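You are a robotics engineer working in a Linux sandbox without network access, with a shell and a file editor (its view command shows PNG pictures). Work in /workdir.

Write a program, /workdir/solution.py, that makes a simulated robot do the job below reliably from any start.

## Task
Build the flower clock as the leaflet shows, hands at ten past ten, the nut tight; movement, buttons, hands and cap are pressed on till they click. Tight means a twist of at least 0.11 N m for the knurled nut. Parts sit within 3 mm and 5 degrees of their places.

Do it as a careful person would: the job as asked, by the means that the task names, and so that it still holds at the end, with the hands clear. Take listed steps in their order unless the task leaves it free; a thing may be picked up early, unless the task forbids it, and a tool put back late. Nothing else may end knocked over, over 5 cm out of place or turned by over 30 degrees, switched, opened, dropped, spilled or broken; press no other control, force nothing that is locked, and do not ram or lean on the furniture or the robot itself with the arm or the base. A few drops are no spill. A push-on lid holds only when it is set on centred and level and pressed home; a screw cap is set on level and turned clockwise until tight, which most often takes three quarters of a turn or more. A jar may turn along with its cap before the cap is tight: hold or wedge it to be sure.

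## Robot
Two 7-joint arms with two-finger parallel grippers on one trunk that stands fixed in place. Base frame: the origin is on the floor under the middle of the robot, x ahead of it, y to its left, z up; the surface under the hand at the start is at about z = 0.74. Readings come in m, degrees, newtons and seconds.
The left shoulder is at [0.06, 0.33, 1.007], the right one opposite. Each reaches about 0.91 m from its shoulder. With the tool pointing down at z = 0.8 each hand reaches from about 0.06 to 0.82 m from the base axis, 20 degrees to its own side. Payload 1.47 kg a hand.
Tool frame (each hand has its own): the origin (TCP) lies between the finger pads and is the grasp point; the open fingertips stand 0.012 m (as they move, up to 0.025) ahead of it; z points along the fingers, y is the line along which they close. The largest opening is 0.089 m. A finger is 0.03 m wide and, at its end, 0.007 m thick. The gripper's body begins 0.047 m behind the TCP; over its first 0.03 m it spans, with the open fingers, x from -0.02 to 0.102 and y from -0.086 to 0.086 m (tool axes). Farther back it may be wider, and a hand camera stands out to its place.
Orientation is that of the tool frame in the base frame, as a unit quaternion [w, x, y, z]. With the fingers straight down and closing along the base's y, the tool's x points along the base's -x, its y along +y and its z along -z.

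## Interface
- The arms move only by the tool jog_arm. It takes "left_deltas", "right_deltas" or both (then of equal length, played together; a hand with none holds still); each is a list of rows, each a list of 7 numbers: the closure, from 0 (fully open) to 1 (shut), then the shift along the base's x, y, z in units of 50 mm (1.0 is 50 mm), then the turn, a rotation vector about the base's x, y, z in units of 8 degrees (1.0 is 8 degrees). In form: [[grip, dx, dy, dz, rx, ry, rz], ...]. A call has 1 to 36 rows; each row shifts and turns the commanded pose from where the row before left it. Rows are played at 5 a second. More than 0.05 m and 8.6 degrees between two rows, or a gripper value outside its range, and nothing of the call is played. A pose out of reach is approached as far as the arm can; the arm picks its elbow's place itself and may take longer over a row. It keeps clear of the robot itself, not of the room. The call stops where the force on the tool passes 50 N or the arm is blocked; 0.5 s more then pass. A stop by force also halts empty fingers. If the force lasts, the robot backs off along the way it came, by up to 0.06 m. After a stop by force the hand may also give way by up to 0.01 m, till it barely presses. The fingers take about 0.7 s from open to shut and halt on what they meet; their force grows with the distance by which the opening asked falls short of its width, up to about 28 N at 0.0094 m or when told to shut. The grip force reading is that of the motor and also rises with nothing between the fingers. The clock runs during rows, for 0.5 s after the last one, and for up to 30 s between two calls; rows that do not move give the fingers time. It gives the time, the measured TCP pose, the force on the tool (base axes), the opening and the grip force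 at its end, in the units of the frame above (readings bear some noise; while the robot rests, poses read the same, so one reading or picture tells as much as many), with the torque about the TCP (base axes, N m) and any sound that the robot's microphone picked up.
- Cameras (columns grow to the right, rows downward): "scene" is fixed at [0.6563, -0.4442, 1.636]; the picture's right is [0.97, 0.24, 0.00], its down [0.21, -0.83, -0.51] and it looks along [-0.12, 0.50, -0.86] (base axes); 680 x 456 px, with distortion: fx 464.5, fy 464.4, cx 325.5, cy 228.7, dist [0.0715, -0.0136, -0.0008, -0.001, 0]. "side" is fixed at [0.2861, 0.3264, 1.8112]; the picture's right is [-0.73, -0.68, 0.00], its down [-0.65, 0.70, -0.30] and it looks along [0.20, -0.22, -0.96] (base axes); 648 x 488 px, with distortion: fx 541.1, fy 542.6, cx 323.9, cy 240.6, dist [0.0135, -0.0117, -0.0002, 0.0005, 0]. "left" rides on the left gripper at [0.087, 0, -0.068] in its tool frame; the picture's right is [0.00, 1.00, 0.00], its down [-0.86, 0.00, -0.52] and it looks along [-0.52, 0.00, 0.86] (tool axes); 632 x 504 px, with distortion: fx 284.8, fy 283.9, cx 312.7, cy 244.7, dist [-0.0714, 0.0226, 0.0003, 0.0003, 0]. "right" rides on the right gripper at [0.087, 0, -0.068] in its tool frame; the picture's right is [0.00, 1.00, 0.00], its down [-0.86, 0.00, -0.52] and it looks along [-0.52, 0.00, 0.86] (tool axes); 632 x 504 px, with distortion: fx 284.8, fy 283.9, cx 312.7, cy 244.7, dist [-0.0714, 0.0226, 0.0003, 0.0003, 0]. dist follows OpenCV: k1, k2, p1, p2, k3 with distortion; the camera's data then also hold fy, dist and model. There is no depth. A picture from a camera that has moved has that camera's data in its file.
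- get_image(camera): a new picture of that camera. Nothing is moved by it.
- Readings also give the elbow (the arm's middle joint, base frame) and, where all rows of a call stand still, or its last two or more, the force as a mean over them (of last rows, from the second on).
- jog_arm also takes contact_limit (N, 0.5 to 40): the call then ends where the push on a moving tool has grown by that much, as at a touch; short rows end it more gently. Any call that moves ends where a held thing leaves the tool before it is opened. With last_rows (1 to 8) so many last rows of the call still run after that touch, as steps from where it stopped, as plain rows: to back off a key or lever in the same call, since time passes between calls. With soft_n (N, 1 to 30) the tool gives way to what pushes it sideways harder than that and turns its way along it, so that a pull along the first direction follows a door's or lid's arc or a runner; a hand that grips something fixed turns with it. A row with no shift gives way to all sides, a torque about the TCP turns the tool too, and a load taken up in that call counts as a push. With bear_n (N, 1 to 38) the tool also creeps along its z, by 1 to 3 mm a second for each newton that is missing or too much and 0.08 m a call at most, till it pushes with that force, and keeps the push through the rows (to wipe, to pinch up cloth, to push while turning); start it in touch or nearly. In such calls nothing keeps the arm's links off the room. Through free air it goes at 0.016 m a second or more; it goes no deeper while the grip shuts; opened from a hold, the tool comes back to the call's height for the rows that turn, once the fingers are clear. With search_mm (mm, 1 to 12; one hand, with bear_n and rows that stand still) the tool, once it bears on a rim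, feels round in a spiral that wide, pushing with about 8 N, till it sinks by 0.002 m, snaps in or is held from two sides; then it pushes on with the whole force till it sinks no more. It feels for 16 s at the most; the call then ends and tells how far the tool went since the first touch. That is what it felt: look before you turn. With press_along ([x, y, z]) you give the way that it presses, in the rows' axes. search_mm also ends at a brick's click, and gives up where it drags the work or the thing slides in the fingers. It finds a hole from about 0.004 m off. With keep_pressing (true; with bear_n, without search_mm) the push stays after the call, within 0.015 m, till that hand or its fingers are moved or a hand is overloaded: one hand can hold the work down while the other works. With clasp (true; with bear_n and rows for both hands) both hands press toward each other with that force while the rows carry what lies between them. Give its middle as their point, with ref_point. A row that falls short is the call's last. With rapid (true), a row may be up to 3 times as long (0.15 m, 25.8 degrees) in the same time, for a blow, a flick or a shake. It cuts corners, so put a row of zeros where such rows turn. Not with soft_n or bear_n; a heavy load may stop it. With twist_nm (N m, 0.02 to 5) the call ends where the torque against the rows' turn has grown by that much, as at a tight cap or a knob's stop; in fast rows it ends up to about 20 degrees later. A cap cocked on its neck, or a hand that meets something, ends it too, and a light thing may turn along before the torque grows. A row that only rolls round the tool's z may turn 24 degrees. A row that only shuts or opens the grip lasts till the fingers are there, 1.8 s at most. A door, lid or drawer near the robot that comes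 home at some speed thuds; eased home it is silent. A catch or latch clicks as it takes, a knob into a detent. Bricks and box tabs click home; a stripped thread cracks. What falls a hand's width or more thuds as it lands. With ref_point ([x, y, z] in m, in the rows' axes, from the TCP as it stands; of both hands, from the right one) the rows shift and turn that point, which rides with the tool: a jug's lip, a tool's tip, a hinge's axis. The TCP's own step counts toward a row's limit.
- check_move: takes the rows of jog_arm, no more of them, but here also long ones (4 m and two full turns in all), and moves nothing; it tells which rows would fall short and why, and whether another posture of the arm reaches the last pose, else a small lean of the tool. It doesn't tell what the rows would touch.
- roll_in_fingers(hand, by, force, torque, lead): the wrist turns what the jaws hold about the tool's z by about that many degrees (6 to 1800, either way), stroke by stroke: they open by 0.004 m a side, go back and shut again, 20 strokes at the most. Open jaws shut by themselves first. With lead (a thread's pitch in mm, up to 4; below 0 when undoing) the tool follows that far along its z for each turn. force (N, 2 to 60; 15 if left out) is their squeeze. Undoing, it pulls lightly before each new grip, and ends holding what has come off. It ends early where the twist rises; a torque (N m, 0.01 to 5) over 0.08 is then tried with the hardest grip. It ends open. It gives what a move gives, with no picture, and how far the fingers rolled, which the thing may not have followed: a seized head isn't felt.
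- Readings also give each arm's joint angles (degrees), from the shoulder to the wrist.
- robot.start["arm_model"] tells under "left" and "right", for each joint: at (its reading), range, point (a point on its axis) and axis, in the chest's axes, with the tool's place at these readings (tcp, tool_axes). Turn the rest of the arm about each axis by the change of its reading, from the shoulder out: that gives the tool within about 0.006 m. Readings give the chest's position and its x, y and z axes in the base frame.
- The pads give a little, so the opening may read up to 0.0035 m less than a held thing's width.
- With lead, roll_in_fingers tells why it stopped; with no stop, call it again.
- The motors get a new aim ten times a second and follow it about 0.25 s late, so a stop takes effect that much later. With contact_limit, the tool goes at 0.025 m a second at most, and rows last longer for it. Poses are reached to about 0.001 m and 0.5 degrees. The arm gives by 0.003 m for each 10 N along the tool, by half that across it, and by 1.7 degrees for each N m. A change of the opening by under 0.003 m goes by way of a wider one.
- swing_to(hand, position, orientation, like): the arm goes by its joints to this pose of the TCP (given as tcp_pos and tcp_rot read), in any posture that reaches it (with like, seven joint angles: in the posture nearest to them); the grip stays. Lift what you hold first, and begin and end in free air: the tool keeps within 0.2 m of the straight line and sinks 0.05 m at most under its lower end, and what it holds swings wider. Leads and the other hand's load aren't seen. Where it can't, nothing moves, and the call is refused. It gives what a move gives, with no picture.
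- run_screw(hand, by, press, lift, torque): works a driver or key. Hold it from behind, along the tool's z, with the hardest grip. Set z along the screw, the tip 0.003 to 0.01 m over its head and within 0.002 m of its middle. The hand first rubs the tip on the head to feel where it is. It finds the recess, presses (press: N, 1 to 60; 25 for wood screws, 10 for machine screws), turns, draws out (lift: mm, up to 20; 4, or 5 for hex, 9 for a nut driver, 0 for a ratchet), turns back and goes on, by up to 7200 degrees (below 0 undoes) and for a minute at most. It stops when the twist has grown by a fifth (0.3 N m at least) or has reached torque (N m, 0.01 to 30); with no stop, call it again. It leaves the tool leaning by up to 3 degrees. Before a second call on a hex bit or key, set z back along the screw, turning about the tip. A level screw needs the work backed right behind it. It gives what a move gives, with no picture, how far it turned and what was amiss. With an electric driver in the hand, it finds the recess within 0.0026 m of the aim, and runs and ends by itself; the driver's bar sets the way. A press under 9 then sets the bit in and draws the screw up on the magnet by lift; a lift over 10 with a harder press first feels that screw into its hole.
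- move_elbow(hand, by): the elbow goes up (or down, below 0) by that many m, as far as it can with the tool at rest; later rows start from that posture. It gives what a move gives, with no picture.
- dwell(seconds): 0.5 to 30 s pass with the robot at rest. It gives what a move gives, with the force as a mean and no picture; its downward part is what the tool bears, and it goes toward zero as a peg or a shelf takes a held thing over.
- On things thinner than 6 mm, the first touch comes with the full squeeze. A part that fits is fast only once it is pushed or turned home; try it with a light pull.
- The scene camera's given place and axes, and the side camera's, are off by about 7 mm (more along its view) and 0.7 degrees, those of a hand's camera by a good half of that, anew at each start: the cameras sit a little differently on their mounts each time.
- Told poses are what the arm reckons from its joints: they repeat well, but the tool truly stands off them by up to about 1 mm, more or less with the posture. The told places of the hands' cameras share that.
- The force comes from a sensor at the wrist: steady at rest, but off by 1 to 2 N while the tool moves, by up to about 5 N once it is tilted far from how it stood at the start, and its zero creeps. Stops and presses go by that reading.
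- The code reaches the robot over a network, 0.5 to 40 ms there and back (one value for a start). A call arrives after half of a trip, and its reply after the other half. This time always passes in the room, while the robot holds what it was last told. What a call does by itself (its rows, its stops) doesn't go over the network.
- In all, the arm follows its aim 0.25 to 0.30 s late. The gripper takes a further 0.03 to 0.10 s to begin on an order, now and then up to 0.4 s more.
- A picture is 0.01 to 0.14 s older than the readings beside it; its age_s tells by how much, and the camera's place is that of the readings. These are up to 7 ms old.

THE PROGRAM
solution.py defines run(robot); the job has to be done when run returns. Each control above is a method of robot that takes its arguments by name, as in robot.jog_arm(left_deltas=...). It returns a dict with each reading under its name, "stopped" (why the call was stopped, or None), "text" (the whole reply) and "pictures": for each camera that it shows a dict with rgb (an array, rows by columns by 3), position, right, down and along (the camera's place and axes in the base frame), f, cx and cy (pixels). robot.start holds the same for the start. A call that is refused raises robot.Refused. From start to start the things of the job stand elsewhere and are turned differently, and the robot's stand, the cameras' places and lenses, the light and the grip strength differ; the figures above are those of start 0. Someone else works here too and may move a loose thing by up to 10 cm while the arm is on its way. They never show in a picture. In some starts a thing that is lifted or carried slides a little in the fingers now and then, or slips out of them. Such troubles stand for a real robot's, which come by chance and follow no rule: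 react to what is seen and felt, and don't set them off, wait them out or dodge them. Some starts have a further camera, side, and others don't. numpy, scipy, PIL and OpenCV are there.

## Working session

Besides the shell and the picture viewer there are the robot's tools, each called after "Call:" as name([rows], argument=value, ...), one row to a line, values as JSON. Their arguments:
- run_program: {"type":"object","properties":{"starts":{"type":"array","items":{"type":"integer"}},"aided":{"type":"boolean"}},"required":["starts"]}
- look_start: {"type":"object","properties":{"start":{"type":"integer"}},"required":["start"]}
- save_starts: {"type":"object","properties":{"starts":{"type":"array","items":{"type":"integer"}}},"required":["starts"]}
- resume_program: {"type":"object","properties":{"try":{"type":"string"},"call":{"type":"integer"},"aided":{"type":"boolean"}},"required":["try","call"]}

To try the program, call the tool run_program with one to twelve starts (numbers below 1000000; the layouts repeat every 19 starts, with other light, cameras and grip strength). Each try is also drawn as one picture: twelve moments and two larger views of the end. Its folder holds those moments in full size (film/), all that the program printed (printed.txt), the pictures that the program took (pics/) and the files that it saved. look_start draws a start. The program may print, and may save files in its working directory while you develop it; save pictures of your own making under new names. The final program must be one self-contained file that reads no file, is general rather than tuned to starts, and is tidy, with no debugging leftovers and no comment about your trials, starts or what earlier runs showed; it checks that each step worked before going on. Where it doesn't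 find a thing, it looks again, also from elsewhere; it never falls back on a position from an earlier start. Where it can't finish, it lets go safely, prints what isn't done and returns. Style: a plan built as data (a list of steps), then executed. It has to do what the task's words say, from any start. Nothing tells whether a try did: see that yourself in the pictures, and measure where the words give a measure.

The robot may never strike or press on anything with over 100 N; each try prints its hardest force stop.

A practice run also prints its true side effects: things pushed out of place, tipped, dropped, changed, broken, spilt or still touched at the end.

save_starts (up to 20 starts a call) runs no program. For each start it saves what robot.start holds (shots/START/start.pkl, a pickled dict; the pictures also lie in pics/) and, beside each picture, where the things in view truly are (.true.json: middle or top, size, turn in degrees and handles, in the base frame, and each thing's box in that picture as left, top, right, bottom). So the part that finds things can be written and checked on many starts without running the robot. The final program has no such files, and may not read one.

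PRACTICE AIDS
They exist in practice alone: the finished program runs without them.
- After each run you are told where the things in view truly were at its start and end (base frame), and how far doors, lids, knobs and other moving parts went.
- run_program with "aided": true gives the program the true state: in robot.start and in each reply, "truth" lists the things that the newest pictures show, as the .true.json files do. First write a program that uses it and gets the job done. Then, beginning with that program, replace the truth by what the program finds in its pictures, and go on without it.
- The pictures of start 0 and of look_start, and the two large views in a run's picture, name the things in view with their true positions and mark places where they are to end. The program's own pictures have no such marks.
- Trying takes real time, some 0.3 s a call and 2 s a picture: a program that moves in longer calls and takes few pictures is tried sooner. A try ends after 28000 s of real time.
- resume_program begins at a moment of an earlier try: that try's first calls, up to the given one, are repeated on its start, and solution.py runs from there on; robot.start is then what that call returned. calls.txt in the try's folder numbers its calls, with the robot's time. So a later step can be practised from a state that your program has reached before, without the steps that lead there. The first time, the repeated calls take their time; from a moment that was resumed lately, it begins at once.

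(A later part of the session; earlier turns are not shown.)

```bash
cd /workdir && cat src/f_arm.py src/g_planner.py
```

```text
# ---------------------------------------------------------------- the arms

ROW_SHIFT, ROW_TURN = 50 * MM, 8.0
WRIST_BEHIND_TCP = 0.247
GIVE = 0.55 * MM            # how far the tool yields upward for each newton
OUTWARD_DRIFT = 0.22        # pressed down, it would slide away from the shoulder by this share of the way
LONGEST_REACH = 0.718       # from the shoulder to the wrist
SWINGING_HEIGHT = 0.91      # of the TCP


class Trouble(Exception):
    """Something went wrong that another attempt may mend."""


@dataclass
class Load:
    """A part in the fingers; its pose is in the tool's frame."""
    kind: Kind
    grip: Grip
    pose: Pose

    def __post_init__(self):
        self.as_taken = self.pose


def tool_yaw(tool):
    return azimuth(tool.R[:, 1]) - 90


class Arm:
    """One arm with its gripper and camera. Its pose is kept in the frame in which its camera is told."""

    def __init__(self, robot, hand):
        self.robot, self.hand = robot, hand
        self.side = 1 if hand == "left" else -1
        self.shoulder = np.array([0.06, 0.33 * self.side, 1.007])
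        self.home = np.array([0.34, 0.47 * self.side, 1.0])
        self.bias, self.correction = np.zeros(3), None
        self.opening, self.load, self.sounds = OPEN, None, []
        self.free_push = self.free_twist = 0.0
        self.read(robot.start)

    def read(self, reply):
        w, x, y, z = reply[self.hand + "_tcp_rot"]
        self.pose = Pose(self.bias + reply[self.hand + "_tcp_pos"], Rotation.from_quat([x, y, z, w]).as_matrix())
        self.width = max(reply[self.hand + "_gripper_width"], 0.0)
        self.squeeze = reply[self.hand + "_grasp_force"]
        self.push = reply[self.hand + "_wrist_force"][2]
        self.twist = reply[self.hand + "_ft_torque"][2]
        self.roll = reply[self.hand + "_joint angles"][6]
        self.elbow = reply[self.hand + "_elbow"] - self.shoulder
        self.stopped = reply.get("stopped")
        self.sounds += re.findall("snap|pop", str(reply.get("heard")))

    def look(self):
        view = HandView(self.robot.get_image(camera=self.hand)["pictures"][self.hand], self.width, self.correction)
        self.bias += 0.4 * (view.tool.p - self.pose.p)
        self.pose = view.tool
        return view

    def holds(self):
        lost = "left the tool" in str(self.stopped)
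        return abs(self.width - self.load.grip.width) < 3 * MM and self.squeeze > 0.8 and not lost

    @property
    def clicked(self):
        return self.sounds[-1:] == ["snap"]

    def rows(self, shift=(0, 0, 0), rotation=(0, 0, 0), step=40 * MM, turn_step=8.4):
        count = int(np.ceil(max(np.linalg.norm(shift) / step, np.linalg.norm(rotation) / turn_step, 1)))
        row = np.r_[1 - self.opening / OPEN, np.array(shift) / ROW_SHIFT / count, np.array(rotation) / ROW_TURN / count]
        return [row.tolist()] * count

    def rows_between(self, start, goal, step=40 * MM):
        return self.rows(goal.p - start.p, turn_of(goal.R @ start.R.T), step)

    def play(self, rows, **limits):
        """Plays rows; tells whether one of the limits ended them."""
        for first in range(0, len(rows), 36):
            self.read(self.robot.jog_arm(**{self.hand + "_deltas": rows[first:first + 36]}, **limits))
            if self.load and not self.holds():
                self.load = None
                raise Trouble("the part slipped out of the fingers")
            if self.stopped and not limits:
                raise Trouble(self.stopped)
            if self.stopped:
                return True
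        return False

    def rest(self, count=3):
        self.play(self.rows() * count)

    def move(self, goal, step=20 * MM):
        self.play(self.rows_between(self.pose, goal, step) + self.rows())

    def shift(self, by, step=20 * MM):
        self.play(self.rows(by, step=step) + self.rows())

    def feel(self, by, limit=2.0, step=2 * MM, aside=None):
        """Moves, after a small step aside, till the tool meets something; tells whether it did."""
        rows = [] if aside is None else self.rows(aside, step=step)
        return self.play(rows + self.rows(by, step=step) + self.rows(), contact_limit=limit)

    def weave(self, radius, limit, petals=4, sink=0.0):
        """Goes to and fro in a rosette, sinking at each petal; ends where the tool is held back."""
        rosette = [heading(90 * k) * radius * np.sin(np.pi * k) - UP * sink * np.ceil(k)
                   for k in np.arange(8 * petals + 1) / 8]
        self.play([self.rows(step)[0] for step in np.diff(rosette, axis=0)], contact_limit=limit)

    def wiggle(self, radius, force):
        """Rubs across what is below, so that the load finds its hole."""
        self.shift(self.downward * GIVE * force)
        self.weave(radius, force + 2)

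    def caught(self):
        """Tells by a light pull whether the load is fast to something."""
        self.ease()
        self.play(self.rows(UP * 3 * MM) + self.rows() * 3)
        caught = self.push < self.free_push - 1.3
        self.shift(-UP * 3 * MM)
        return caught

    def open_to(self, opening):
        self.opening, self.load = min(opening, OPEN), None
        self.play(self.rows())

    def close_on(self, load):
        self.opening = load.grip.width - 2.5 * MM if load.grip.gentle else 0.0
        self.free_twist = self.twist
        self.play(self.rows())
        self.load = load
        if not self.holds():
            self.load = None
            raise Trouble("the fingers did not close on the part")

    def grip_higher(self, by):
        """Takes a new grip on a load that stands on something."""
        load = self.load
        self.open_to(load.grip.width + 6 * MM)
        self.shift(UP * by)
        self.close_on(replace(load, pose=load.pose.shifted(UP * by)))

    @property
    def downward(self):
        """The way to move for a push straight down."""
        return -UP - OUTWARD_DRIFT * heading(azimuth(self.pose.p - self.shoulder))

    def ease(self):
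        """Backs off till the tool hardly presses."""
        for _ in range(3):
            if self.push - self.free_push < 1.2:
                break
            self.shift(-self.downward * 0.9 * GIVE * (self.push - self.free_push))

    def wrist(self, tool):
        return tool.p - WRIST_BEHIND_TCP * tool.R[:, 2] - self.shoulder

    def roll_at(self, tool):
        """The last joint's angle at a pose, with the elbow straight up."""
        return wrap(180 + self.side * (tool_yaw(tool) - azimuth(self.wrist(tool))))

    def upright_at(self, point, roll):
        """The tool pointing straight down at a point, with the last joint at roll."""
        return Pose(point, pointing_down(azimuth(point - self.shoulder) + self.side * (roll - 180)))

    def spin_to(self, goal):
        """The turn about the vertical that leads to a goal within the last joint's range."""
        roll = self.roll + wrap(self.roll_at(self.pose) - self.roll)
        return self.side * (self.roll_at(goal) - roll) + wrap(azimuth(self.wrist(goal)) - azimuth(self.wrist(self.pose)))

    def strain(self, tool):
        """A cost for being near either end of the arm's reach or of the last joint's range, or across the body."""
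        reach, radius = np.linalg.norm(self.wrist(tool)), flat(self.wrist(tool))
        roll, across = abs(self.roll_at(tool)), -self.side * tool.p[1]
        if reach > LONGEST_REACH or radius < 0.2 or roll > 152 or across > 0.27:
            return np.inf
        return (max(reach - 0.676, 0) / 0.008 + max(0.25 - radius, 0) / 0.008 + max(roll - 115, 0) / 5
                + max(across - 0.12, 0) / 0.02)

    @property
    def askew(self):
        """Whether the elbow has drifted far to one side."""
        return abs(self.elbow @ heading(azimuth(self.wrist(self.pose)) + 90)) > 0.06

    def within_reach(self, tool):
        """A pose, drawn toward the shoulder if it is too far from it."""
        wrist = self.wrist(tool)
        excess = flat(wrist) - np.sqrt((LONGEST_REACH + 3 * MM) ** 2 - wrist[2] ** 2)
        return tool.shifted(-heading(azimuth(wrist)) * max(excess, 0))

    def travel(self, way_out, way_in):
        """Goes through two lists of poses, between which the tool turns; tells whether it arrived."""
        spin = self.spin_to(way_in[-1])
        start, end = way_out[-1], way_in[0]
        rest = turn_of(turn(-UP * spin) @ end.R @ start.R.T)
        between = [Pose(start.p + share * (end.p - start.p), turn(UP * spin * share) @ turn(rest * share) @ start.R)
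                   for share in np.linspace(0, 1, int(abs(spin) / 100) + 2)[1:-1]]
        path, rows = [self.pose, *way_out, *between, *way_in], []
        for a, b in zip(path, path[1:]):
            if np.linalg.norm(b.p - a.p) > 0.1 * MM or not np.allclose(a.R, b.R):
                lifting = b is way_out[0]
                rows += self.rows_between(a, b, 20 * MM if lifting else 40 * MM) + self.rows() * lifting
        self.play(rows + self.rows())
        self.free_push, miss = self.push, way_in[-1].inverse() * self.pose
        return np.linalg.norm(miss.p) < 6 * MM and np.linalg.norm(turn_of(miss.R)) < 4

    def swing(self, goal):
        """Goes by its joints to a pose, arriving with the elbow straight up; tells whether there was a way."""
        x, y, z, w = Rotation.from_matrix(goal.R).as_quat().tolist()
        like = [-self.side * azimuth(self.wrist(goal)), 10, 0, 100, 0, 70, float(self.roll_at(goal))]
        try:
            self.read(self.robot.swing_to(hand=self.hand, position=goal.p.tolist(), orientation=[w, x, y, z], like=like))
        except self.robot.Refused:
            return False
        return True


# ---------------------------------------------------------------- choosing grasps and placings

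TRAVEL_HEIGHT = 68 * MM     # of the fingertips and their load over the mat
GRIPPER_BODY = np.vstack([box((-22, 22), (-86, -60, -30, 0, 30, 60, 86), (-47,)), box((60, 102), (-24, 0, 24), (-47,)),
                          box((-38, 38, 80, 117), (-40, 0, 40), (-77,))]
                         + [circle(55 * MM, -z * MM, count=12) for z in (110, 170, 250)])


def finger_points(width, play):
    """Points on the fingers while they open and close on a width: first the tips, then higher up."""
    inner, outer = width / 2 / MM, (width / 2 + play) / MM
    spans = (inner + 1, inner + 6, outer + 6)
    points = np.vstack([box((-12, -6, 0, 6, 12), spans, (0,)), box((-17, 17), spans, (-4, -13, -22, -31, -41)),
                        box((-9, 0, 9), (outer + 12.8,), (-13,)), box((-17, 0, 17), (outer + 19,), (-38,))])
    return np.vstack([points, points * (1, -1, 1)]) + (0, 0, tip_reach(width))


@dataclass
class Grasp:
    arm: Arm
    load: Load
    tool: Pose
    play: float
    on_ground: bool             # its height is set by what lies under the fingertips


class Planner:
    """Weighs poses of the tool against the scene, in which one thing may be left out."""

    def __init__(self, scene, without=None, tight=False):
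        self.scene, self.tight = scene, tight
        self.heights = stamp(scene.fixed, scene.solids(without, doubtful=not tight))
        self.near, self.wide, self.far = (cv2.dilate(self.heights, disc(size)) for size in (1 if tight else 3, 7, 9))

    def sinking(self, tool, fingers, clearance=0.0):
        """How far the tool must rise to be clear, and a cost for how narrowly it is clear then."""
        fingers, body = tool(fingers), tool(GRIPPER_BODY)
        under = cells(fingers)
        rise = max((self.near[under] - fingers[:, 2]).max() + clearance, (self.far[cells(body)] - body[:, 2]).max() + 3 * MM, 0)
        return rise, np.clip((self.wide[under] - fingers[:, 2] - rise) / MM, 0, 6).max()

    def grasps(self, arm, thing, grip):
        """The ways in which an arm can take a grip on a thing, with their costs."""
        play = min(grip.play, 3 * MM) if self.tight else grip.play
        fingers, pose, sites = finger_points(grip.width, play), thing.pose, grip.sites
        axes, floor = pose.R, grip.floor
        if thing.kind.round and not thing.upright or grip in thing.kind.edgewise:
            axes, floor = np.eye(3), None
            if pose.tilt < 165:
                sites = [(sites[0][0], azimuth(pose.R[:, 2]) + flip) for flip in (0, 180)]
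        leans, offsets = (np.linspace(min(values), max(values), 3 * len(values) - 2) if self.tight else values
                          for values in (grip.leans, grip.offsets))
        for (site, yaw), lean, offset in itertools.product(sites, leans, offsets):
            R = axes @ pointing_down(yaw, lean)
            tool = Pose(pose(site) - R @ (offset * MM, 0, tip_reach(grip.width) - grip.bite), R)
            strain = arm.strain(tool)
            if strain == np.inf:
                continue
            rise, narrow = self.sinking(tool, fingers, grip.clearance)
            if floor is not None:
                rise = max(rise, floor + grip.clearance - (pose.inverse() * tool)(fingers)[:, 2].min())
            bite = grip.bite - rise * np.cos(np.radians(lean))
            along = offset * MM - rise * np.sin(np.radians(lean))
            if bite >= grip.least_bite and abs(along) < 11 * MM:
                tool = tool.shifted(UP * rise)
                cost = (strain + narrow + 6 * (grip.bite - bite) / (grip.bite - grip.least_bite) + abs(along) / (3 * MM)
                        + max(lean / 6, -lean / 4) + abs(arm.spin_to(tool)) / 50)
                yield cost, Grasp(arm, Load(thing.kind, grip, tool.inverse() * pose), tool, play, rise > 0)

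    def fittings(self, arm, load, seat):
        """The poses on the clock that the arm can give its load at a seat, with their costs."""
        fingers = finger_points(load.grip.width, 3.5 * MM)
        short_of_seat = 3 * MM if load.kind.tumbles else 1 * MM + max(-load.pose.inverse()(fingers)[:, 2].min(), 2 * MM)
        for yaw in range(0, 360 if load.kind.round else 1, 15):
            target = seat * Pose.level((0, 0, 0), yaw)
            tool = self.scene.clock.pose * target * load.pose.inverse()
            rise, narrow = self.sinking(tool.shifted(UP * short_of_seat), fingers)
            if rise < 0.5 * MM:
                yield arm.strain(tool) + narrow, tool, target

    @cached_property
    def free_spot(self):
        """A bare place on the mat that both arms reach."""
        bare = (abs(self.heights - self.scene.mat_height) < 0.5 * MM).astype(np.uint8)
        room = cv2.distanceTransform(bare, cv2.DIST_L2, 5) * CELL
        reach = np.hypot(GRID[..., 0] - 0.06, abs(GRID[..., 1]) + 0.33)
        merit = np.minimum(room, 65 * MM) - 0.3 * np.maximum(reach - 0.65, 0) - 0.01 * reach
        return GRID[np.unravel_index(merit.argmax(), merit.shape)] + UP * self.scene.mat_height

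    def set_downs(self, arm, load):
        """Poses of the tool that leave its load on a stand of its own or else at the free spot, upright
        or on its side, with their costs."""
        kind, fingers = load.kind, finger_points(load.grip.width, 4 * MM)
        for stand, yaw in itertools.product(kind.stands, range(0, 360, 15)):
            place = self.scene.board * stand * Pose.level((0, 0, 0), yaw)
            tool = place * Pose(load.pose.p, load.as_taken.R).inverse()
            drop, narrow = self.sinking(tool, fingers)
            if self.heights[cells(place.p)] < place.p[2] + 0.5 * MM:
                yield arm.strain(tool) + 3 * drop / MM + narrow, tool.shifted(UP * drop)
        for lean, yaw in itertools.product(() if kind.stands else LEANS + (60,), range(0, 360, 20)):
            R = pointing_down(yaw, lean)
            part = Thing(kind, Pose((0, 0, 0), R) * load.pose)
            if part.pose.tilt > (108 if kind.tumbles else 20):
                continue
            tipping = part.pose.tilt / 5 if part.pose.tilt < 42 else 20 + abs(part.pose.tilt - 85) / 3
            lowest = min(solid[:, 2].min() for solid in part.body)
            tool = Pose(self.free_spot - (*part.middle[:2], lowest), R)
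            drop, narrow = self.sinking(tool, fingers)
            if drop < 8 * MM:
                yield arm.strain(tool) + tipping + drop / MM + narrow + abs(lean) / 15, tool.shifted(UP * drop)

    def best_grasp(self, arms, thing, seat, surcharge):
        """The cheapest grasp that lets an arm fit the thing at a seat or, failing that, bring it to the free spot."""
        kind = thing.kind
        ready = thing.upright and (not kind.stands or self.scene.on_stand(thing))
        grips = [kind.grip] * ready + [kind.carry]
        if thing.pose.tilt > 45 and not kind.round:
            grips = [grip for grip in kind.edgewise if abs(thing.pose.R[2] @ heading(grip.sites[0][1] + 90)) < 0.35]
        options = [(cost + surcharge(grasp) + 18 * (grip is not kind.grip), grasp)
                   for grip in grips for arm in arms for cost, grasp in self.grasps(arm, thing, grip)]
        best, best_cost, endings = None, np.inf, {}
        for cost, grasp in sorted(options, key=lambda option: option[0]):
            if cost >= best_cost:
                break
            arm, load = grasp.arm, grasp.load
            key = (arm, load.grip, *np.round(load.pose.p / MM), *np.round(load.pose.R[:, 2 if kind.round else 0], 1))
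            if key not in endings:
                ways = self.fittings(arm, load, seat) if load.grip is kind.grip else self.set_downs(arm, load)
                endings[key] = min((way[0] for way in ways), default=np.inf)
            if cost + endings[key] < best_cost:
                best, best_cost = grasp, cost + endings[key]
        return best

    def viewpoints(self, arm, thing, grasp):
        """Poses of the open tool from which the camera has a clear sight of a thing, with their costs."""
        fingers, top = finger_points(OPEN, 0), thing.middle + UP * thing.kind.height / 2
        others = [Pose(grasp.tool.p, pointing_down(yaw, lean)) for yaw in range(0, 360, 30) for lean in (0, 24, 48)]
        for option, extra in itertools.product([grasp.tool] + others, (0, 50 * MM, 110 * MM)):
            tool = Pose((*option.p[:2], self.scene.mat_height + TRAVEL_HEIGHT + 26 * MM + extra), option.R)
            sight = top + np.linspace(0, 0.5, 40)[:, None] * (tool(CAMERA_MOUNT.p) - top)
            blocked = np.clip((self.near[cells(sight)] - sight[:, 2]).max() / MM, 0, 10)
            if self.sinking(tool, fingers)[0] == 0:
                turned = np.linalg.norm(turn_of(option.R @ grasp.tool.R.T))
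                yield 0.3 * arm.strain(tool) + 2 * blocked + turned / 25 + extra / (25 * MM), tool
```

```bash
cd /workdir && sed -n 1,330p src/h_builder.py
```

```text
# ---------------------------------------------------------------- doing the steps

SURVEY = [(0.42, 0.38), (0.68, 0.36), (0.40, -0.30), (0.66, -0.28), (0.64, 0.0), (0.40, 0.05)]
WIGGLES = np.array([1.2, 1.6, 2.2, 3.0]) * MM
TIGHT, WRIST_RANGE = 0.17, 150


def cheapest(options, trouble):
    """The option whose cost, its first entry, is least."""
    best = min(options, key=lambda option: option[0], default=[np.inf])
    if best[0] == np.inf:
        raise Trouble(trouble)
    return best


class Builder:
    """Carries out steps, one arm at a time, while the other waits at the side."""

    def __init__(self, robot, plan):
        self.left, self.right = Arm(robot, "left"), Arm(robot, "right")
        self.arm = self.left
        self.scene = Scene()
        self.loose = [step.kind for step in plan]
        self.base, self.fitted, self.clock_home = CASE, [], None
        self.bad_grasps = []
        self.offered = False    # whether the present step's part may have been left on its seat

    # ------------------------------------------------------------ getting about

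    def use(self, arm):
        if arm is not self.arm:
            self.park()
            self.arm = arm

    def park(self, roll=0.0):
        """Takes the arm to its waiting place at the side."""
        arm = self.arm
        home = arm.upright_at(arm.home, roll)
        if not self.swing(home):
            arm.travel([arm.pose], [home])
            arm.swing(home)

    def swing(self, goal):
        """Rises, and swings to high over a goal; tells whether there was a way."""
        arm = self.arm
        start, end = (self.drawn_back(tool.shifted(UP * max(SWINGING_HEIGHT - tool.p[2], 0))) for tool in (arm.pose, goal))
        if arm.pose.p[2] < SWINGING_HEIGHT - 5 * MM or flat(start.p - arm.pose.p) > 5 * MM:
            arm.travel([self.lifted(arm.pose)], [arm.within_reach(start)])
        return arm.swing(arm.within_reach(end))

    def lifted(self, tool):
        """A pose, raised if need be till the fingers and their load clear all that stands on the board."""
        load = self.arm.load
        points = np.vstack([finger_points(30 * MM, 0)] + ([load.pose(solid) for solid in load.kind.body] if load else []))
        mat = self.scene.mat_height if self.scene.board else NOMINAL_MAT_HEIGHT
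        return self.arm.within_reach(tool.shifted(UP * max(mat + TRAVEL_HEIGHT - tool(points)[:, 2].min(), 0)))

    def drawn_back(self, tool):
        """A pose, drawn back if need be to where the tool can turn without brushing the leaflet."""
        board = self.scene.board
        return tool.shifted(-board.R[:, 0] * max(board.inverse()(tool.p)[0] - 0.08, 0)) if board else tool

    def go(self, goal):
        """Brings the tool over a goal, at the travelling height or above; a posture gone askew is set right first."""
        arm, end = self.arm, self.lifted(goal)
        for again in (False, True):
            start = self.lifted(arm.pose)
            near = flat(end.p - start.p) < 60 * MM and np.linalg.norm(turn_of(end.R @ start.R.T)) < 20
            if again or arm.askew and not (near or arm.load):
                self.swing(end)
                start, near = arm.pose, False
            way_out, way_in = ([], []) if near else ([self.drawn_back(start)], [self.drawn_back(end)])
            if arm.travel([start, *way_out], [*way_in, end]):
                return
        raise Trouble("the arm fell short")

    def look_from(self, arm, tool):
        self.use(arm)
        arm.opening = arm.opening if arm.load else OPEN
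        self.go(tool)
        return arm.look()

    # ------------------------------------------------------------ finding things

    def survey(self):
        """Looks over the table, finds where the cameras truly sit, and enters all that is seen."""
        scene, seen = self.scene, []
        for self.arm in (self.right, self.left):
            self.park(-145)
        for roll in (-145, -60, 60):
            for x, y in SURVEY:
                arm = self.left if y > 0.2 else self.right
                seen.append((arm, self.look_from(arm, arm.upright_at((x, y, 1.0), roll))))
            if scene.locate_board([view for _, view in seen]):
                break
        else:
            raise Trouble("the work board was not found")
        for _, view in seen:
            scene.note(scene.detect(view, [DIAL, CASE]))
        mat_height = np.mean([self.calibrate(self.right, self.find(CASE)),
                              self.calibrate(self.left, self.find(DIAL)) - DIAL_STAND.p[2]])
        views = [HandView(view.picture, view.width, arm.correction) for arm, view in seen]
        scene.locate_board(views, mat_height, 0.1 * MM)
        scene.clock = self.find(CASE)
        scene.forget(scene.clock)
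        self.clock_home = scene.clock.pose.p
        for view in views:
            scene.note(scene.detect(view, [MOVEMENT]))
        for view in views:
            scene.note(scene.detect(view, self.small_kinds()))

    def calibrate(self, arm, thing):
        """Finds a camera's correction from a close picture of a large level thing; returns the thing's height."""
        kind = thing.kind
        for roll in (-135, -90, -45):
            view = self.look_from(arm, arm.upright_at(thing.pose.p + UP * (kind.height + 95 * MM), roll))
            pose = roughly(view, kind.shape, [thing.pose.shifted(UP * dz * MM) for dz in (-6, -2, 2, 6)], 25)[0]
            fit = Fit([view], kind.shape, pose, [5 * MM] * 3 + [1, 1, 2], reaches=(8, 6, 4, 3, 2, 1.5))
            if fit.support > 0.7:
                in_camera = view.camera.inverse() * fit.pose
                arm.correction = camera_correction(view, fit.pose)
                if arm.correction:
                    thing.pose, thing.scale = (view.told * arm.correction * in_camera).levelled(), np.inf
                    return thing.pose.p[2]
            else:
                self.scene.forget(thing)
                thing = self.find(kind, self.lookouts(thing.pose.p))
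        raise Trouble(f"the {arm.hand} camera could not be calibrated")

    def small_kinds(self):
        return [kind for kind in dict.fromkeys(self.loose) if kind.small]

    def lookouts(self, near):
        """Arms and poses that between them show the whole work area, those nearest to a point first."""
        board = self.scene.board
        places = [board((x, y, 0.2)) for y in (-0.45, -0.3, -0.15, 0, 0.15, 0.3, 0.42) for x in (-0.16, 0.03, 0.15)]
        for place in sorted(places, key=lambda place: flat(place - near)):
            arm = self.arm if self.arm.load else self.left if place[1] > 0.08 else self.right
            tool = arm.upright_at(place, -120)
            if board.inverse()(place)[0] > 0.1:
                tool = Pose(place - 20 * MM * board.R[:, 0], pointing_down(180, 25))
            if arm.strain(tool) < np.inf:
                yield arm, tool

    def failures(self, thing):
        return sum(flat(bad.tool(bad.load.pose.p) - thing.pose.p) < 20 * MM for bad in self.bad_grasps
                   if bad.load.kind is thing.kind)

    def find(self, kind, lookouts=None):
        """The likeliest loose thing of a kind. The lookouts are gone through till a likely one is known;
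        if none are given, it is searched for only when none at all is known."""
        scene = self.scene
        if lookouts is None:
            lookouts = iter(()) if scene.known(kind) else self.lookouts(self.arm.pose.p)
        while all(thing.doubtful or self.failures(thing) > 2 for thing in scene.known(kind)):
            lookout = next(lookouts, None)
            if lookout is None:
                break
            view = self.look_from(*lookout)
            kinds = self.small_kinds() if kind.small else [kind]
            scene.note(scene.detect(view, kinds, fallen=BUTTONS + [kind]))
        if not scene.known(kind):
            raise Trouble(f"no {kind.name} was found")
        return max(scene.known(kind), key=lambda thing: thing.score - 0.15 * self.failures(thing))

    def inspect(self, thing, viewpoints):
        """A thing as it lies now, seen from close by, or None; one that is tipped is seen from two places."""
        view = self.look_from(self.arm, cheapest(viewpoints, f"the {thing.kind.name} cannot be seen")[1])
        thing = self.scene.review(view, self.small_kinds(), thing)
        others = [(cost, tool) for cost, tool in viewpoints
                  if cost < np.inf and flat(tool(CAMERA_MOUNT.p) - view.camera.p) > 40 * MM]
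        if thing and 15 < thing.pose.tilt < 165 and others:
            kind, second = thing.kind, self.look_from(self.arm, cheapest(others, "")[1])
            guesses = [thing] + self.scene.detect(second, [kind], thing.middle, 0.0, [kind])
            guesses = [guess.facing(view) if kind.round else guess for guess in guesses]
            fits = [fit_freely([second, view], kind, guess.pose, [], (6, 4, 3, 2, 1.5)) for guess in guesses]
            thing.pose = max(fits, key=lambda fit: fit.score).pose
        if thing and thing.kind.round and thing.upright:
            thing.pose = thing.pose.levelled()
        return thing

    def load_solids(self, view):
        load = self.arm.load
        return [view.tool(load.pose(solid)) for solid in load.kind.body] if load else []

    def note_small_things(self, view):
        view.hidden |= view.mask(self.load_solids(view), 25)
        kinds = self.small_kinds()
        self.scene.note(self.scene.detect(view, kinds, fallen=kinds) if kinds else [])

    def see_clock(self, view, behind=()):
        """Renews the clock's pose from a picture; tells whether it is about where it was."""
        clock, behind = self.scene.clock, [*behind, *self.load_solids(view)]
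        guess = roughly(view, clock.kind.shape, [clock.pose.levelled()], 14, behind)[0]
        fit = Fit([view], clock.kind.shape, guess, [3 * MM, 3 * MM, 1.5 * MM, 0.15, 0.15, 4], behind=behind,
                  reaches=(8, 5, 3, 2, 1.5))
        if fit.support > 0.55 and fit.count > 60:
            clock.pose = fit.pose
        return clock.pose is fit.pose

    def find_clock(self):
        """Looks for the clock from above, unless the loose dial covers it; returns the last picture."""
        scene, clock = self.scene, self.scene.clock
        for arm, tool in self.lookouts(clock.pose.p):
            view = self.look_from(arm, tool)
            view.hidden |= view.mask(self.load_solids(view), 3)
            for thing in scene.detect(view, [self.base]):
                before, clock.pose = clock.pose, thing.pose
                if self.see_clock(view):
                    return view
                clock.pose = before
            dials = scene.detect(view, [DIAL], fallen=[DIAL]) if DIAL in self.loose else []
            if any(flat(dial.pose.p - clock.pose.p) < DIAL.radius + CASE.radius for dial in dials):
                return view
        raise Trouble("the clock was not found")

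    def see_load(self, view):
        """Renews the held part's pose; tells whether it sits as it was taken or has slid down between the fingers."""
        load, bare, axes = self.arm.load, view.unmasked(), view.tool.R
        kind, taken = load.kind, view.tool * load.as_taken
        tilt_doubt, yaw_doubt = (0.3, 0.01) if kind.round else (1.5, 1.5)
        guess = roughly(bare, kind.shape, kind.swivelled(taken), 3)[0]
        fit = Fit([bare], kind.shape, guess, [2 * MM, 1 * MM, 0.4 * MM, 0.3, tilt_doubt, yaw_doubt], axes)
        guesses = [pose.nudged(np.r_[0, 0, 0, axes[:, 1] * tilt]) for tilt in (0, -8, 8, -16, 16) for pose in kind.swivelled(taken)]
        guess = roughly(bare, kind.shape, guesses, 24, normal=np.cross(axes[:, 1], UP))[0]
        slid = Fit([bare], kind.shape, guess, [0.6 * MM, 1 * MM, 2 * MM, 0.3, 4, yaw_doubt], axes)
        points = np.vstack(kind.body)
        moved = np.linalg.norm(view.project(slid.pose(points)) - view.project(taken(points)), axis=1).mean()
        if moved > 4 and slid.support > max(fit.support + 0.05, 0.5):
            fit = slid
        if fit.support > 0.4:
            load.pose = view.tool.inverse() * fit.pose
        change = load.as_taken.inverse() * load.pose
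        self.dbg = (round(moved, 1), round(slid.support, 2), round(fit.support, 2), fit is slid)
        return change.tilt < 12 if load.grip.gentle else np.linalg.norm(change.p) < 3 * MM and change.tilt < 6

    # ------------------------------------------------------------ taking and leaving things

    def plan_grasp(self, thing, seat):
        def surcharge(grasp):
            like = [bad for bad in self.bad_grasps if bad.arm is grasp.arm and flat(bad.tool.p - grasp.tool.p) < 25 * MM
                    and np.linalg.norm(turn_of(bad.tool.R @ grasp.tool.R.T)) < 25]
            return 3 * (grasp.arm is not self.arm) + 6 * len(like)
        for tight in (False, True):
            planner = Planner(self.scene, thing, tight)
            grasp = planner.best_grasp((self.left, self.right), thing, seat, surcharge)
            if grasp:
                break
        return planner, grasp

    def take(self, step):
        """Ends with the step's part in a hand that can fit it; an awkward one is first brought to a free spot."""
        lookouts = None
        for _ in range(12):
            thing = self.find(step.kind, lookouts)
            lookouts = lookouts or self.lookouts(thing.pose.p)
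            planner, grasp = self.plan_grasp(thing, step.seat)
            if grasp is None:
                self.free(thing)
                continue
            self.use(grasp.arm)
            if grasp.load.grip is DIAL.grip:
                self.look_ahead(step, grasp)
            self.bad_grasps.append(grasp)
            thing = self.inspect(thing, list(planner.viewpoints(self.arm, thing, grasp)))
            if thing is None:
                continue
            self.bad_grasps.pop()
            grasp = self.plan_grasp(thing, step.seat)[1]
            if grasp and grasp.arm is self.arm:
                self.grasp(thing, grasp)
                if grasp.load.grip is step.kind.grip:
                    return
                self.set_down()
        raise Trouble(f"the {step.kind.name} could not be taken")

    def free(self, thing):
        """Takes a closer look at a thing that cannot be gripped; if it lies under the dial's rim, the clock is
        pushed a little away from it. Otherwise it is left out of account."""
        scene, clock = self.scene, self.scene.clock
        away = unit((clock.pose.p - thing.pose.p) * (1, 1, 0))
        need = DIAL.radius + 24 * MM - flat(clock.pose.p - thing.pose.p)
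        under_rim = self.base is DIAL and need > 5 * MM and thing.pose.p[2] < clock.pose.p[2] - 10 * MM
        if under_rim and not thing.doubtful and flat(clock.pose.p + away * need - self.clock_home) < 42 * MM:
            self.push((clock.pose.p - away * DIAL.radius) - UP * 12 * MM, away * need)
            self.find_clock()
        else:
            scene.forget(thing)

    def push(self, point, by):
        """Pushes with the back of a finger, whose tip is at a point."""
        start, yaw = point - unit(by) * 12 * MM + UP * tip_reach(0), azimuth(by)
        tools = [Pose(start, pointing_down(yaw + side, lean)) for side in (90, -90) for lean in (0,)]
        options = [(arm.strain(tool) + arm.strain(tool.shifted(by)) + 3 * (arm is not self.arm), arm, tool)
                   for arm in (self.left, self.right) for tool in tools]
        _, arm, tool = cheapest(options, "the place to push from cannot be reached")
        self.use(arm)
        arm.opening = 0.0
        self.go(tool)
        if arm.feel(tool.p - arm.pose.p, step=4 * MM):
            raise Trouble("the fingers met something")
        arm.feel(by + unit(by) * 5 * MM, 8, step=3 * MM)
        arm.shift(-unit(by) * 4 * MM)

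    def look_ahead(self, step, grasp):
        """Renews the clock's pose for a part so large that it will hide the clock."""
        if not self.see_clock(self.look_from(grasp.arm, self.fitting(step, grasp.arm, grasp.load)[0])):
            raise Trouble("the clock is not where it was")

    def grasp(self, thing, grasp):
        arm, load, grip = self.arm, grasp.load, grasp.load.grip
        self.bad_grasps.append(grasp)
        arm.opening = min(grip.width + 2 * grasp.play, OPEN)
        self.go(grasp.tool)
        arm.move(grasp.tool.shifted(UP * 14 * MM))
        lift = min(grip.clearance, 0.8 * MM) + tip_reach(grip.width) - tip_reach(arm.opening)
        by_touch = grasp.on_ground and grip.clearance < 1.5 * MM
        if arm.feel(grasp.tool.p - arm.pose.p - UP * (lift + 2.5 * MM) * by_touch):
            if arm.pose.p[2] + lift - grasp.tool.p[2] > (5 if thing.kind.height > 5 * MM else 3) * MM:
                raise Trouble(f"the fingers met something over the {thing.kind.name}")
            arm.shift(UP * lift)
        elif by_touch:
            arm.move(grasp.tool)
        missed = grasp.tool.p - arm.pose.p
        missed[2] *= not by_touch or abs(missed[2]) > 1.5 * MM
        arm.close_on(Load(load.kind, grip, load.pose.shifted(grasp.tool.R.T @ missed * (1, 0, 1))))
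        arm.sounds.clear()
        self.bad_grasps.pop()
```

```bash
cd /workdir && sed -n 331,600p src/h_builder.py; cat src/i_plan.py
```

```text
        self.scene.forget(thing)

    def release(self):
        arm = self.arm
        arm.open_to(arm.load.grip.width + 7 * MM)

    def set_down(self):
        """Leaves the held part at a spot that is seen to be free."""
        arm, load, self.offered = self.arm, self.arm.load, False
        for _ in range(3):
            options = ((cost + abs(arm.spin_to(tool)) / 50, tool) for cost, tool in Planner(self.scene).set_downs(arm, load))
            tool = cheapest(options, "no place is free")[1]
            self.go(tool)
            self.note_small_things(arm.look())
            if all(flat(thing.middle - tool(load.pose.p)) > 40 * MM for thing in self.scene.things):
                break
        arm.move(tool.shifted(UP * 20 * MM))
        arm.feel(-UP * 26 * MM, step=3 * MM)
        thing = Thing(load.kind, arm.pose * load.pose, score=2.0)
        thing.pose = thing.pose.levelled() if thing.pose.tilt < 45 else thing.pose
        self.release()
        self.scene.things.append(thing)

    # ------------------------------------------------------------ fitting them

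    def gap(self, target):
        """How high the held part is over its place on the clock."""
        return (self.arm.pose * self.arm.load.pose).p[2] - (self.scene.clock.pose * target).p[2]

    def line_up(self, target, within):
        """Moves the held part, at its height, till the camera shows it nearly over its place; returns the shift
        that is still to be made."""
        arm, kind = self.arm, self.arm.load.kind
        for last in (False, False, True):
            view = arm.look()
            if not self.see_load(view):
                raise Trouble(f"the {kind.name} has slid in the fingers")
            if kind is not DIAL and not self.see_clock(view):
                raise Trouble("the clock is not where it was")
            place, held = self.scene.clock.pose * target, arm.pose * arm.load.pose
            shift, rotation = (place.p - held.p) * (1, 1, 0), turn_of(place.R @ held.R.T)
            rotation *= np.linalg.norm(rotation) > (2 if kind.round else 0.8 if not kind.small else 1.3)
            if last or flat(shift) < within and not rotation.any():
                return shift
            arm.move(held.nudged(np.r_[shift, rotation]) * arm.load.pose.inverse())

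    def fitting(self, step, arm, load):
        """The pose in which an arm best puts its load on, and the load's place on the clock then."""
        def effort(tool):
            return abs(arm.roll_at(tool) * arm.side - 120) / 15 if step.kind is NUT else abs(arm.spin_to(tool)) / 50
        options = Planner(self.scene).fittings(arm, load, step.seat)
        return cheapest(((cost + effort(tool), tool, target) for cost, tool, target in options),
                        f"the place of the {step.name} cannot be reached")[1:]

    def bring(self, step):
        """Brings the held part to just over the start of its close fit; returns its place on the clock."""
        arm = self.arm
        tool, target = self.fitting(step, arm, arm.load)
        self.offered = True
        self.go(tool)
        aside = self.line_up(target, 6 * MM)
        if arm.feel(-UP * (self.gap(target) - step.entry - 2.5 * MM), step=5 * MM, aside=aside):
            arm.shift(UP * 3 * MM)
        return target

    def lower(self, step, target):
        """Lowers the held part till it rests on its seat, feeling round for the way if it rests too high."""
        arm = self.arm

        def settles(aside=None):
            tips = arm.pose(finger_points(arm.width, 0))[:, 2].min()
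            rest = step.rest + max((arm.pose * arm.load.pose).p[2] - tips, 0)
            if not arm.clicked and not arm.feel(-UP * (self.gap(target) - rest + 5 * MM), step.touch, aside=aside):
                raise Trouble(f"nothing was felt under the {step.name}")
            return arm.clicked or self.gap(target) < rest + max(2 * MM, (step.entry - rest) / 2)

        for radius in WIGGLES:
            aside = self.line_up(target, 1.2 * MM)
            if arm.load.grip.gentle:
                arm.shift(aside + UP * (step.entry + 2.5 * MM - self.gap(target)))
                arm.weave(radius, 3.5, petals=12, sink=0.4 * MM)
            elif settles(aside):
                return
            else:
                arm.wiggle(radius, min(step.touch, 3))
            if settles():
                return
            if arm.caught():
                break
        raise Trouble(f"the {step.name} would not go on")

    def lay(self, step, target):
        """Nothing is to be done: the part rests on its seat."""

    def press(self, step, target):
        """Presses the part home till it clicks, or till a pull shows it to be fast. Where it does neither,
        the fingertips may be standing on the clock, and they take a higher grip."""
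        arm = self.arm
        for attempt, rub in enumerate(WIGGLES[:3]):
            if attempt:
                arm.grip_higher(1.2 * MM)
            for share in (0.5, 1.0, 1.5):
                if share > 1 and not arm.clicked:
                    arm.wiggle(rub, 3)
                if not arm.clicked:
                    arm.feel(arm.downward * (2 * GIVE * share * step.force + 2 * MM), share * step.force)
            if arm.clicked or arm.caught():
                return
        raise Trouble(f"the {step.name} did not click")

    def screw(self, step, target):
        """Runs the nut down stroke by stroke, leaning on it so that the case cannot turn along, and tightens it."""
        arm = self.arm
        for _ in range(16):
            arm.shift(arm.downward * GIVE * step.force)
            stroke = arm.rows(rotation=-UP * (WRIST_RANGE + arm.side * arm.roll), turn_step=20)
            tight = arm.play(stroke, twist_nm=0.06) and self.tighten(step)
            arm.ease()
            if tight:
                return
            self.regrip(target)
        raise Trouble("the nut did not come tight")

    def tighten(self, step):
        """Turns in small steps till the twist is enough; gives up if the wrist's range ends or the twist fades."""
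        arm, twists = self.arm, []
        while arm.side * arm.roll > -WRIST_RANGE - 10 and len(twists) < 24:
            slipping = len(twists) > 3 and 0.07 < twists[-1] < twists[-4] + 0.02
            wanted = 2.5 * step.force if slipping else 1.5 * step.force
            arm.shift(arm.downward * GIVE * max(wanted - (arm.push - arm.free_push), 0))
            arm.play(arm.rows(rotation=-UP * 5, turn_step=3) + arm.rows() * 4)
            twists.append(arm.twist - arm.free_twist)
            if twists[-1] > TIGHT and np.mean(twists[-2:]) > 0.8 * TIGHT:
                return True
            if len(twists) > 4 and max(twists[-4:]) < 0.05:
                break
        return False

    def regrip(self, target):
        """Lets the nut go, winds the wrist back, and grips the nut again on its axis."""
        arm, grip = self.arm, self.arm.load.grip
        arm.open_to(grip.width + 10 * MM)
        arm.play(arm.rows(rotation=UP * (WRIST_RANGE - arm.side * arm.roll), turn_step=23) + arm.rows() * 2)
        nut = self.scene.clock.pose * target
        if not self.see_clock(arm.look(), [nut(solid * (1, 1, 1.6)) for solid in NUT.body]):
            raise Trouble("the clock is not where it was")
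        nut = self.scene.clock.pose * target
        tool = Pose(nut.p + UP * (grip.clearance + tip_reach(grip.width)), pointing_down(tool_yaw(arm.pose)))
        arm.move(tool)
        arm.close_on(Load(NUT, grip, tool.inverse() * nut))

    # ------------------------------------------------------------ checking

    def seen_at(self, view, step, height):
        """The step's part as a picture shows it at about a height over its seat."""
        clock, kind = self.scene.clock, step.kind
        place = (clock.pose * step.seat).shifted(UP * height)
        behind = [solid for solid in clock.body if solid[:, 2].max() > place.p[2] + kind.height + 1 * MM]
        spread = [0.5 * MM, 0.5 * MM, 2 * MM, 0.01, 0.01, 0.01 if kind.round else 4]
        reaches = (8, 5, 3, 2, 1.5) if not kind.small else (4, 3, 2, 1.5)
        place = roughly(view, kind.shape, kind.swivelled(place), 2, behind)[0] if kind.swivel else place
        return judge(view, kind, Fit([view], kind.shape, place, spread, behind=behind, reaches=reaches), behind)

    def on_seat(self, step, heights=(0,)):
        """The step's part, if it is seen on its seat or at one of the heights over it."""
        arm, clock = self.arm, self.scene.clock
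        for turned in (0, 70, 70):
            place = clock.pose * step.seat
            spin = -turned * arm.side * np.sign(arm.roll)
            self.go(Pose(place.p if turned else arm.pose.p, turn(UP * spin) @ arm.pose.R))
            view = arm.look()
            if step.kind is DIAL or self.see_clock(view, [place(solid) for solid in step.kind.body]):
                seen = max((self.seen_at(view, step, height) for height in heights), key=lambda thing: thing.score)
                if seen.score > 0.75 * FOUND and flat(seen.pose.p - (clock.pose * step.seat).p) < 2.5 * MM:
                    return seen
        return None

    def confirm(self, step, seen):
        """Whether the step's part, as seen, is in its place; if so, it is taken for a part of the clock."""
        if seen is None:
            return False
        miss, loose = (self.scene.clock.pose * step.seat).inverse() * seen.pose, step.fasten is Builder.lay
        if loose and abs(miss.p[2]) > 3.5 * MM or abs(miss.yaw) > (3 if loose else 5):
            return False
        self.add_to_clock(step.kind, seen.pose if step.kind is DIAL else seen.pose * Pose(-miss.p))
        return True

    def add_to_clock(self, kind, pose):
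        clock = self.scene.clock
        if kind is DIAL:
            below = pose.inverse() * clock.pose
            self.fitted = [(CASE, below)] + [(part, below * seat) for part, seat in self.fitted]
            self.base, clock.pose = DIAL, pose
        else:
            self.fitted.append((kind, clock.pose.inverse() * pose))
        clock.kind = assembly(self.base, self.fitted)
        self.loose.remove(kind)
        self.scene.things = [thing for thing in self.scene.things if thing.kind in self.loose]

    def let_go(self):
        """Leaves what the hand holds at a free spot, or where it is if it is fast there, and raises the hand."""
        arm = self.arm
        if arm.load and not arm.caught():
            self.set_down()
        arm.open_to(min(arm.width + 8 * MM, OPEN))
        self.go(arm.pose)

    def take_in_place(self, step, thing):
        """Grips the step's part where it was left, on or over its seat."""
        planner = Planner(self.scene)
        options = planner.grasps(self.arm, thing, step.kind.grip)
        grasp = cheapest(options, f"the {step.name} cannot be reached")[1]
        self.grasp(thing, grasp)

    def over_seat(self, step):
        """An arm and a pose from which it sees the step's seat."""
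        place = self.scene.clock.pose * step.seat
        options = [(arm.strain(tool) + 3 * (arm is not self.arm), arm, tool)
                   for arm in (self.left, self.right) for lean in (0, 24)
                   for tool in [Pose(place.p, pointing_down(azimuth(place.p - arm.shoulder) + 180, lean))]]
        return cheapest(options, f"the place of the {step.name} cannot be reached")[1:]

    def carry_out(self, step):
        """Does one step, in several attempts if need be; tells whether it is done."""
        fast, self.offered = False, False
        for attempt in range(8):
            try:
                seen = None
                if attempt:
                    self.let_go()
                    overview = self.find_clock()
                    if self.offered:
                        self.look_from(*self.over_seat(step))
                        seen = self.on_seat(step, np.arange(0, 21, 4) * MM)
                    if fast and self.confirm(step, seen):
                        return True
                    if not seen:
                        self.note_small_things(overview)
                fast, target = step.fasten is Builder.lay, step.seat
                if seen:
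                    self.take_in_place(step, seen)
                else:
                    self.take(step)
                    target = self.bring(step)
                self.lower(step, target)
                step.fasten(self, step, target)
                fast = True
                self.release()
                if self.confirm(step, self.on_seat(step)):
                    return True
                print(f"{step.name}: it is not seen in its place")
            except (Trouble, self.arm.robot.Refused) as trouble:
                print(f"{step.name}: {trouble}")
        return False

    def withdraw(self):
        """Empties the hand and takes it clear of the work."""
        for _ in range(3):
            try:
                self.let_go()
                return self.park()
            except (Trouble, self.arm.robot.Refused) as trouble:
                print(trouble)


# ---------------------------------------------------------------- the plan

@dataclass
class Step:
    """One part to be fitted. Seats are given on the case until the dial is on, and on the dial after that."""
    name: str
    kind: Kind
    seat: Pose
    entry: float                # the height over the seat at which the part starts onto its close fit
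    fasten: object              # the builder's method that makes it fast
    force: float = 0.0
    touch: float = 2.0          # the force at which lowering it ends
    rest: float = 0.0           # the height over the seat at which it then stands


def make_plan():
    """The steps of the leaflet, in its order."""
    def on_shaft(height, hour=0.0):
        return Pose.level(UP * height * MM, -30 * hour)

    buttons = [Step(f"{BUTTONS[hour % 4].name} at {hour or 12}", BUTTONS[hour % 4], Pose(on_dial(hour, PEG_CIRCLE)),
                    3.7 * MM, Builder.press, force=10, touch=4) for hour in range(12)]
    return [
        Step("movement", MOVEMENT, on_shaft(9), 4.4 * MM, Builder.press, force=20, touch=3),
        Step("rubber washer", RUBBER_WASHER, on_shaft(23.1), 15.2 * MM, Builder.lay),
        Step("dial", DIAL, on_shaft(32), 19.8 * MM, Builder.lay, touch=2.5),
        Step("brass washer", BRASS_WASHER, on_shaft(0), 6.3 * MM, Builder.lay),
        Step("nut", NUT, on_shaft(1.8), 4.5 * MM, Builder.screw, force=8, rest=4.5 * MM),
        *buttons,
        Step("hour hand", HOUR_HAND, on_shaft(11, 10 + 10 / 60), 5 * MM, Builder.press, force=10, touch=3),
        Step("minute hand", MINUTE_HAND, on_shaft(16, 10 / 5), 5.5 * MM, Builder.press, force=10, touch=3),
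        Step("cap", CAP, on_shaft(22), 5 * MM, Builder.press, force=10, touch=7),
    ]


def run(robot):
    plan = make_plan()
    builder = Builder(robot, plan)
    try:
        builder.survey()
        while plan and builder.carry_out(plan[0]):
            plan.pop(0)
    except (Trouble, robot.Refused) as trouble:
        print(trouble)
    builder.withdraw()
    print("Not done: " + ", ".join(step.name for step in plan) if plan else "The clock is built.")
```

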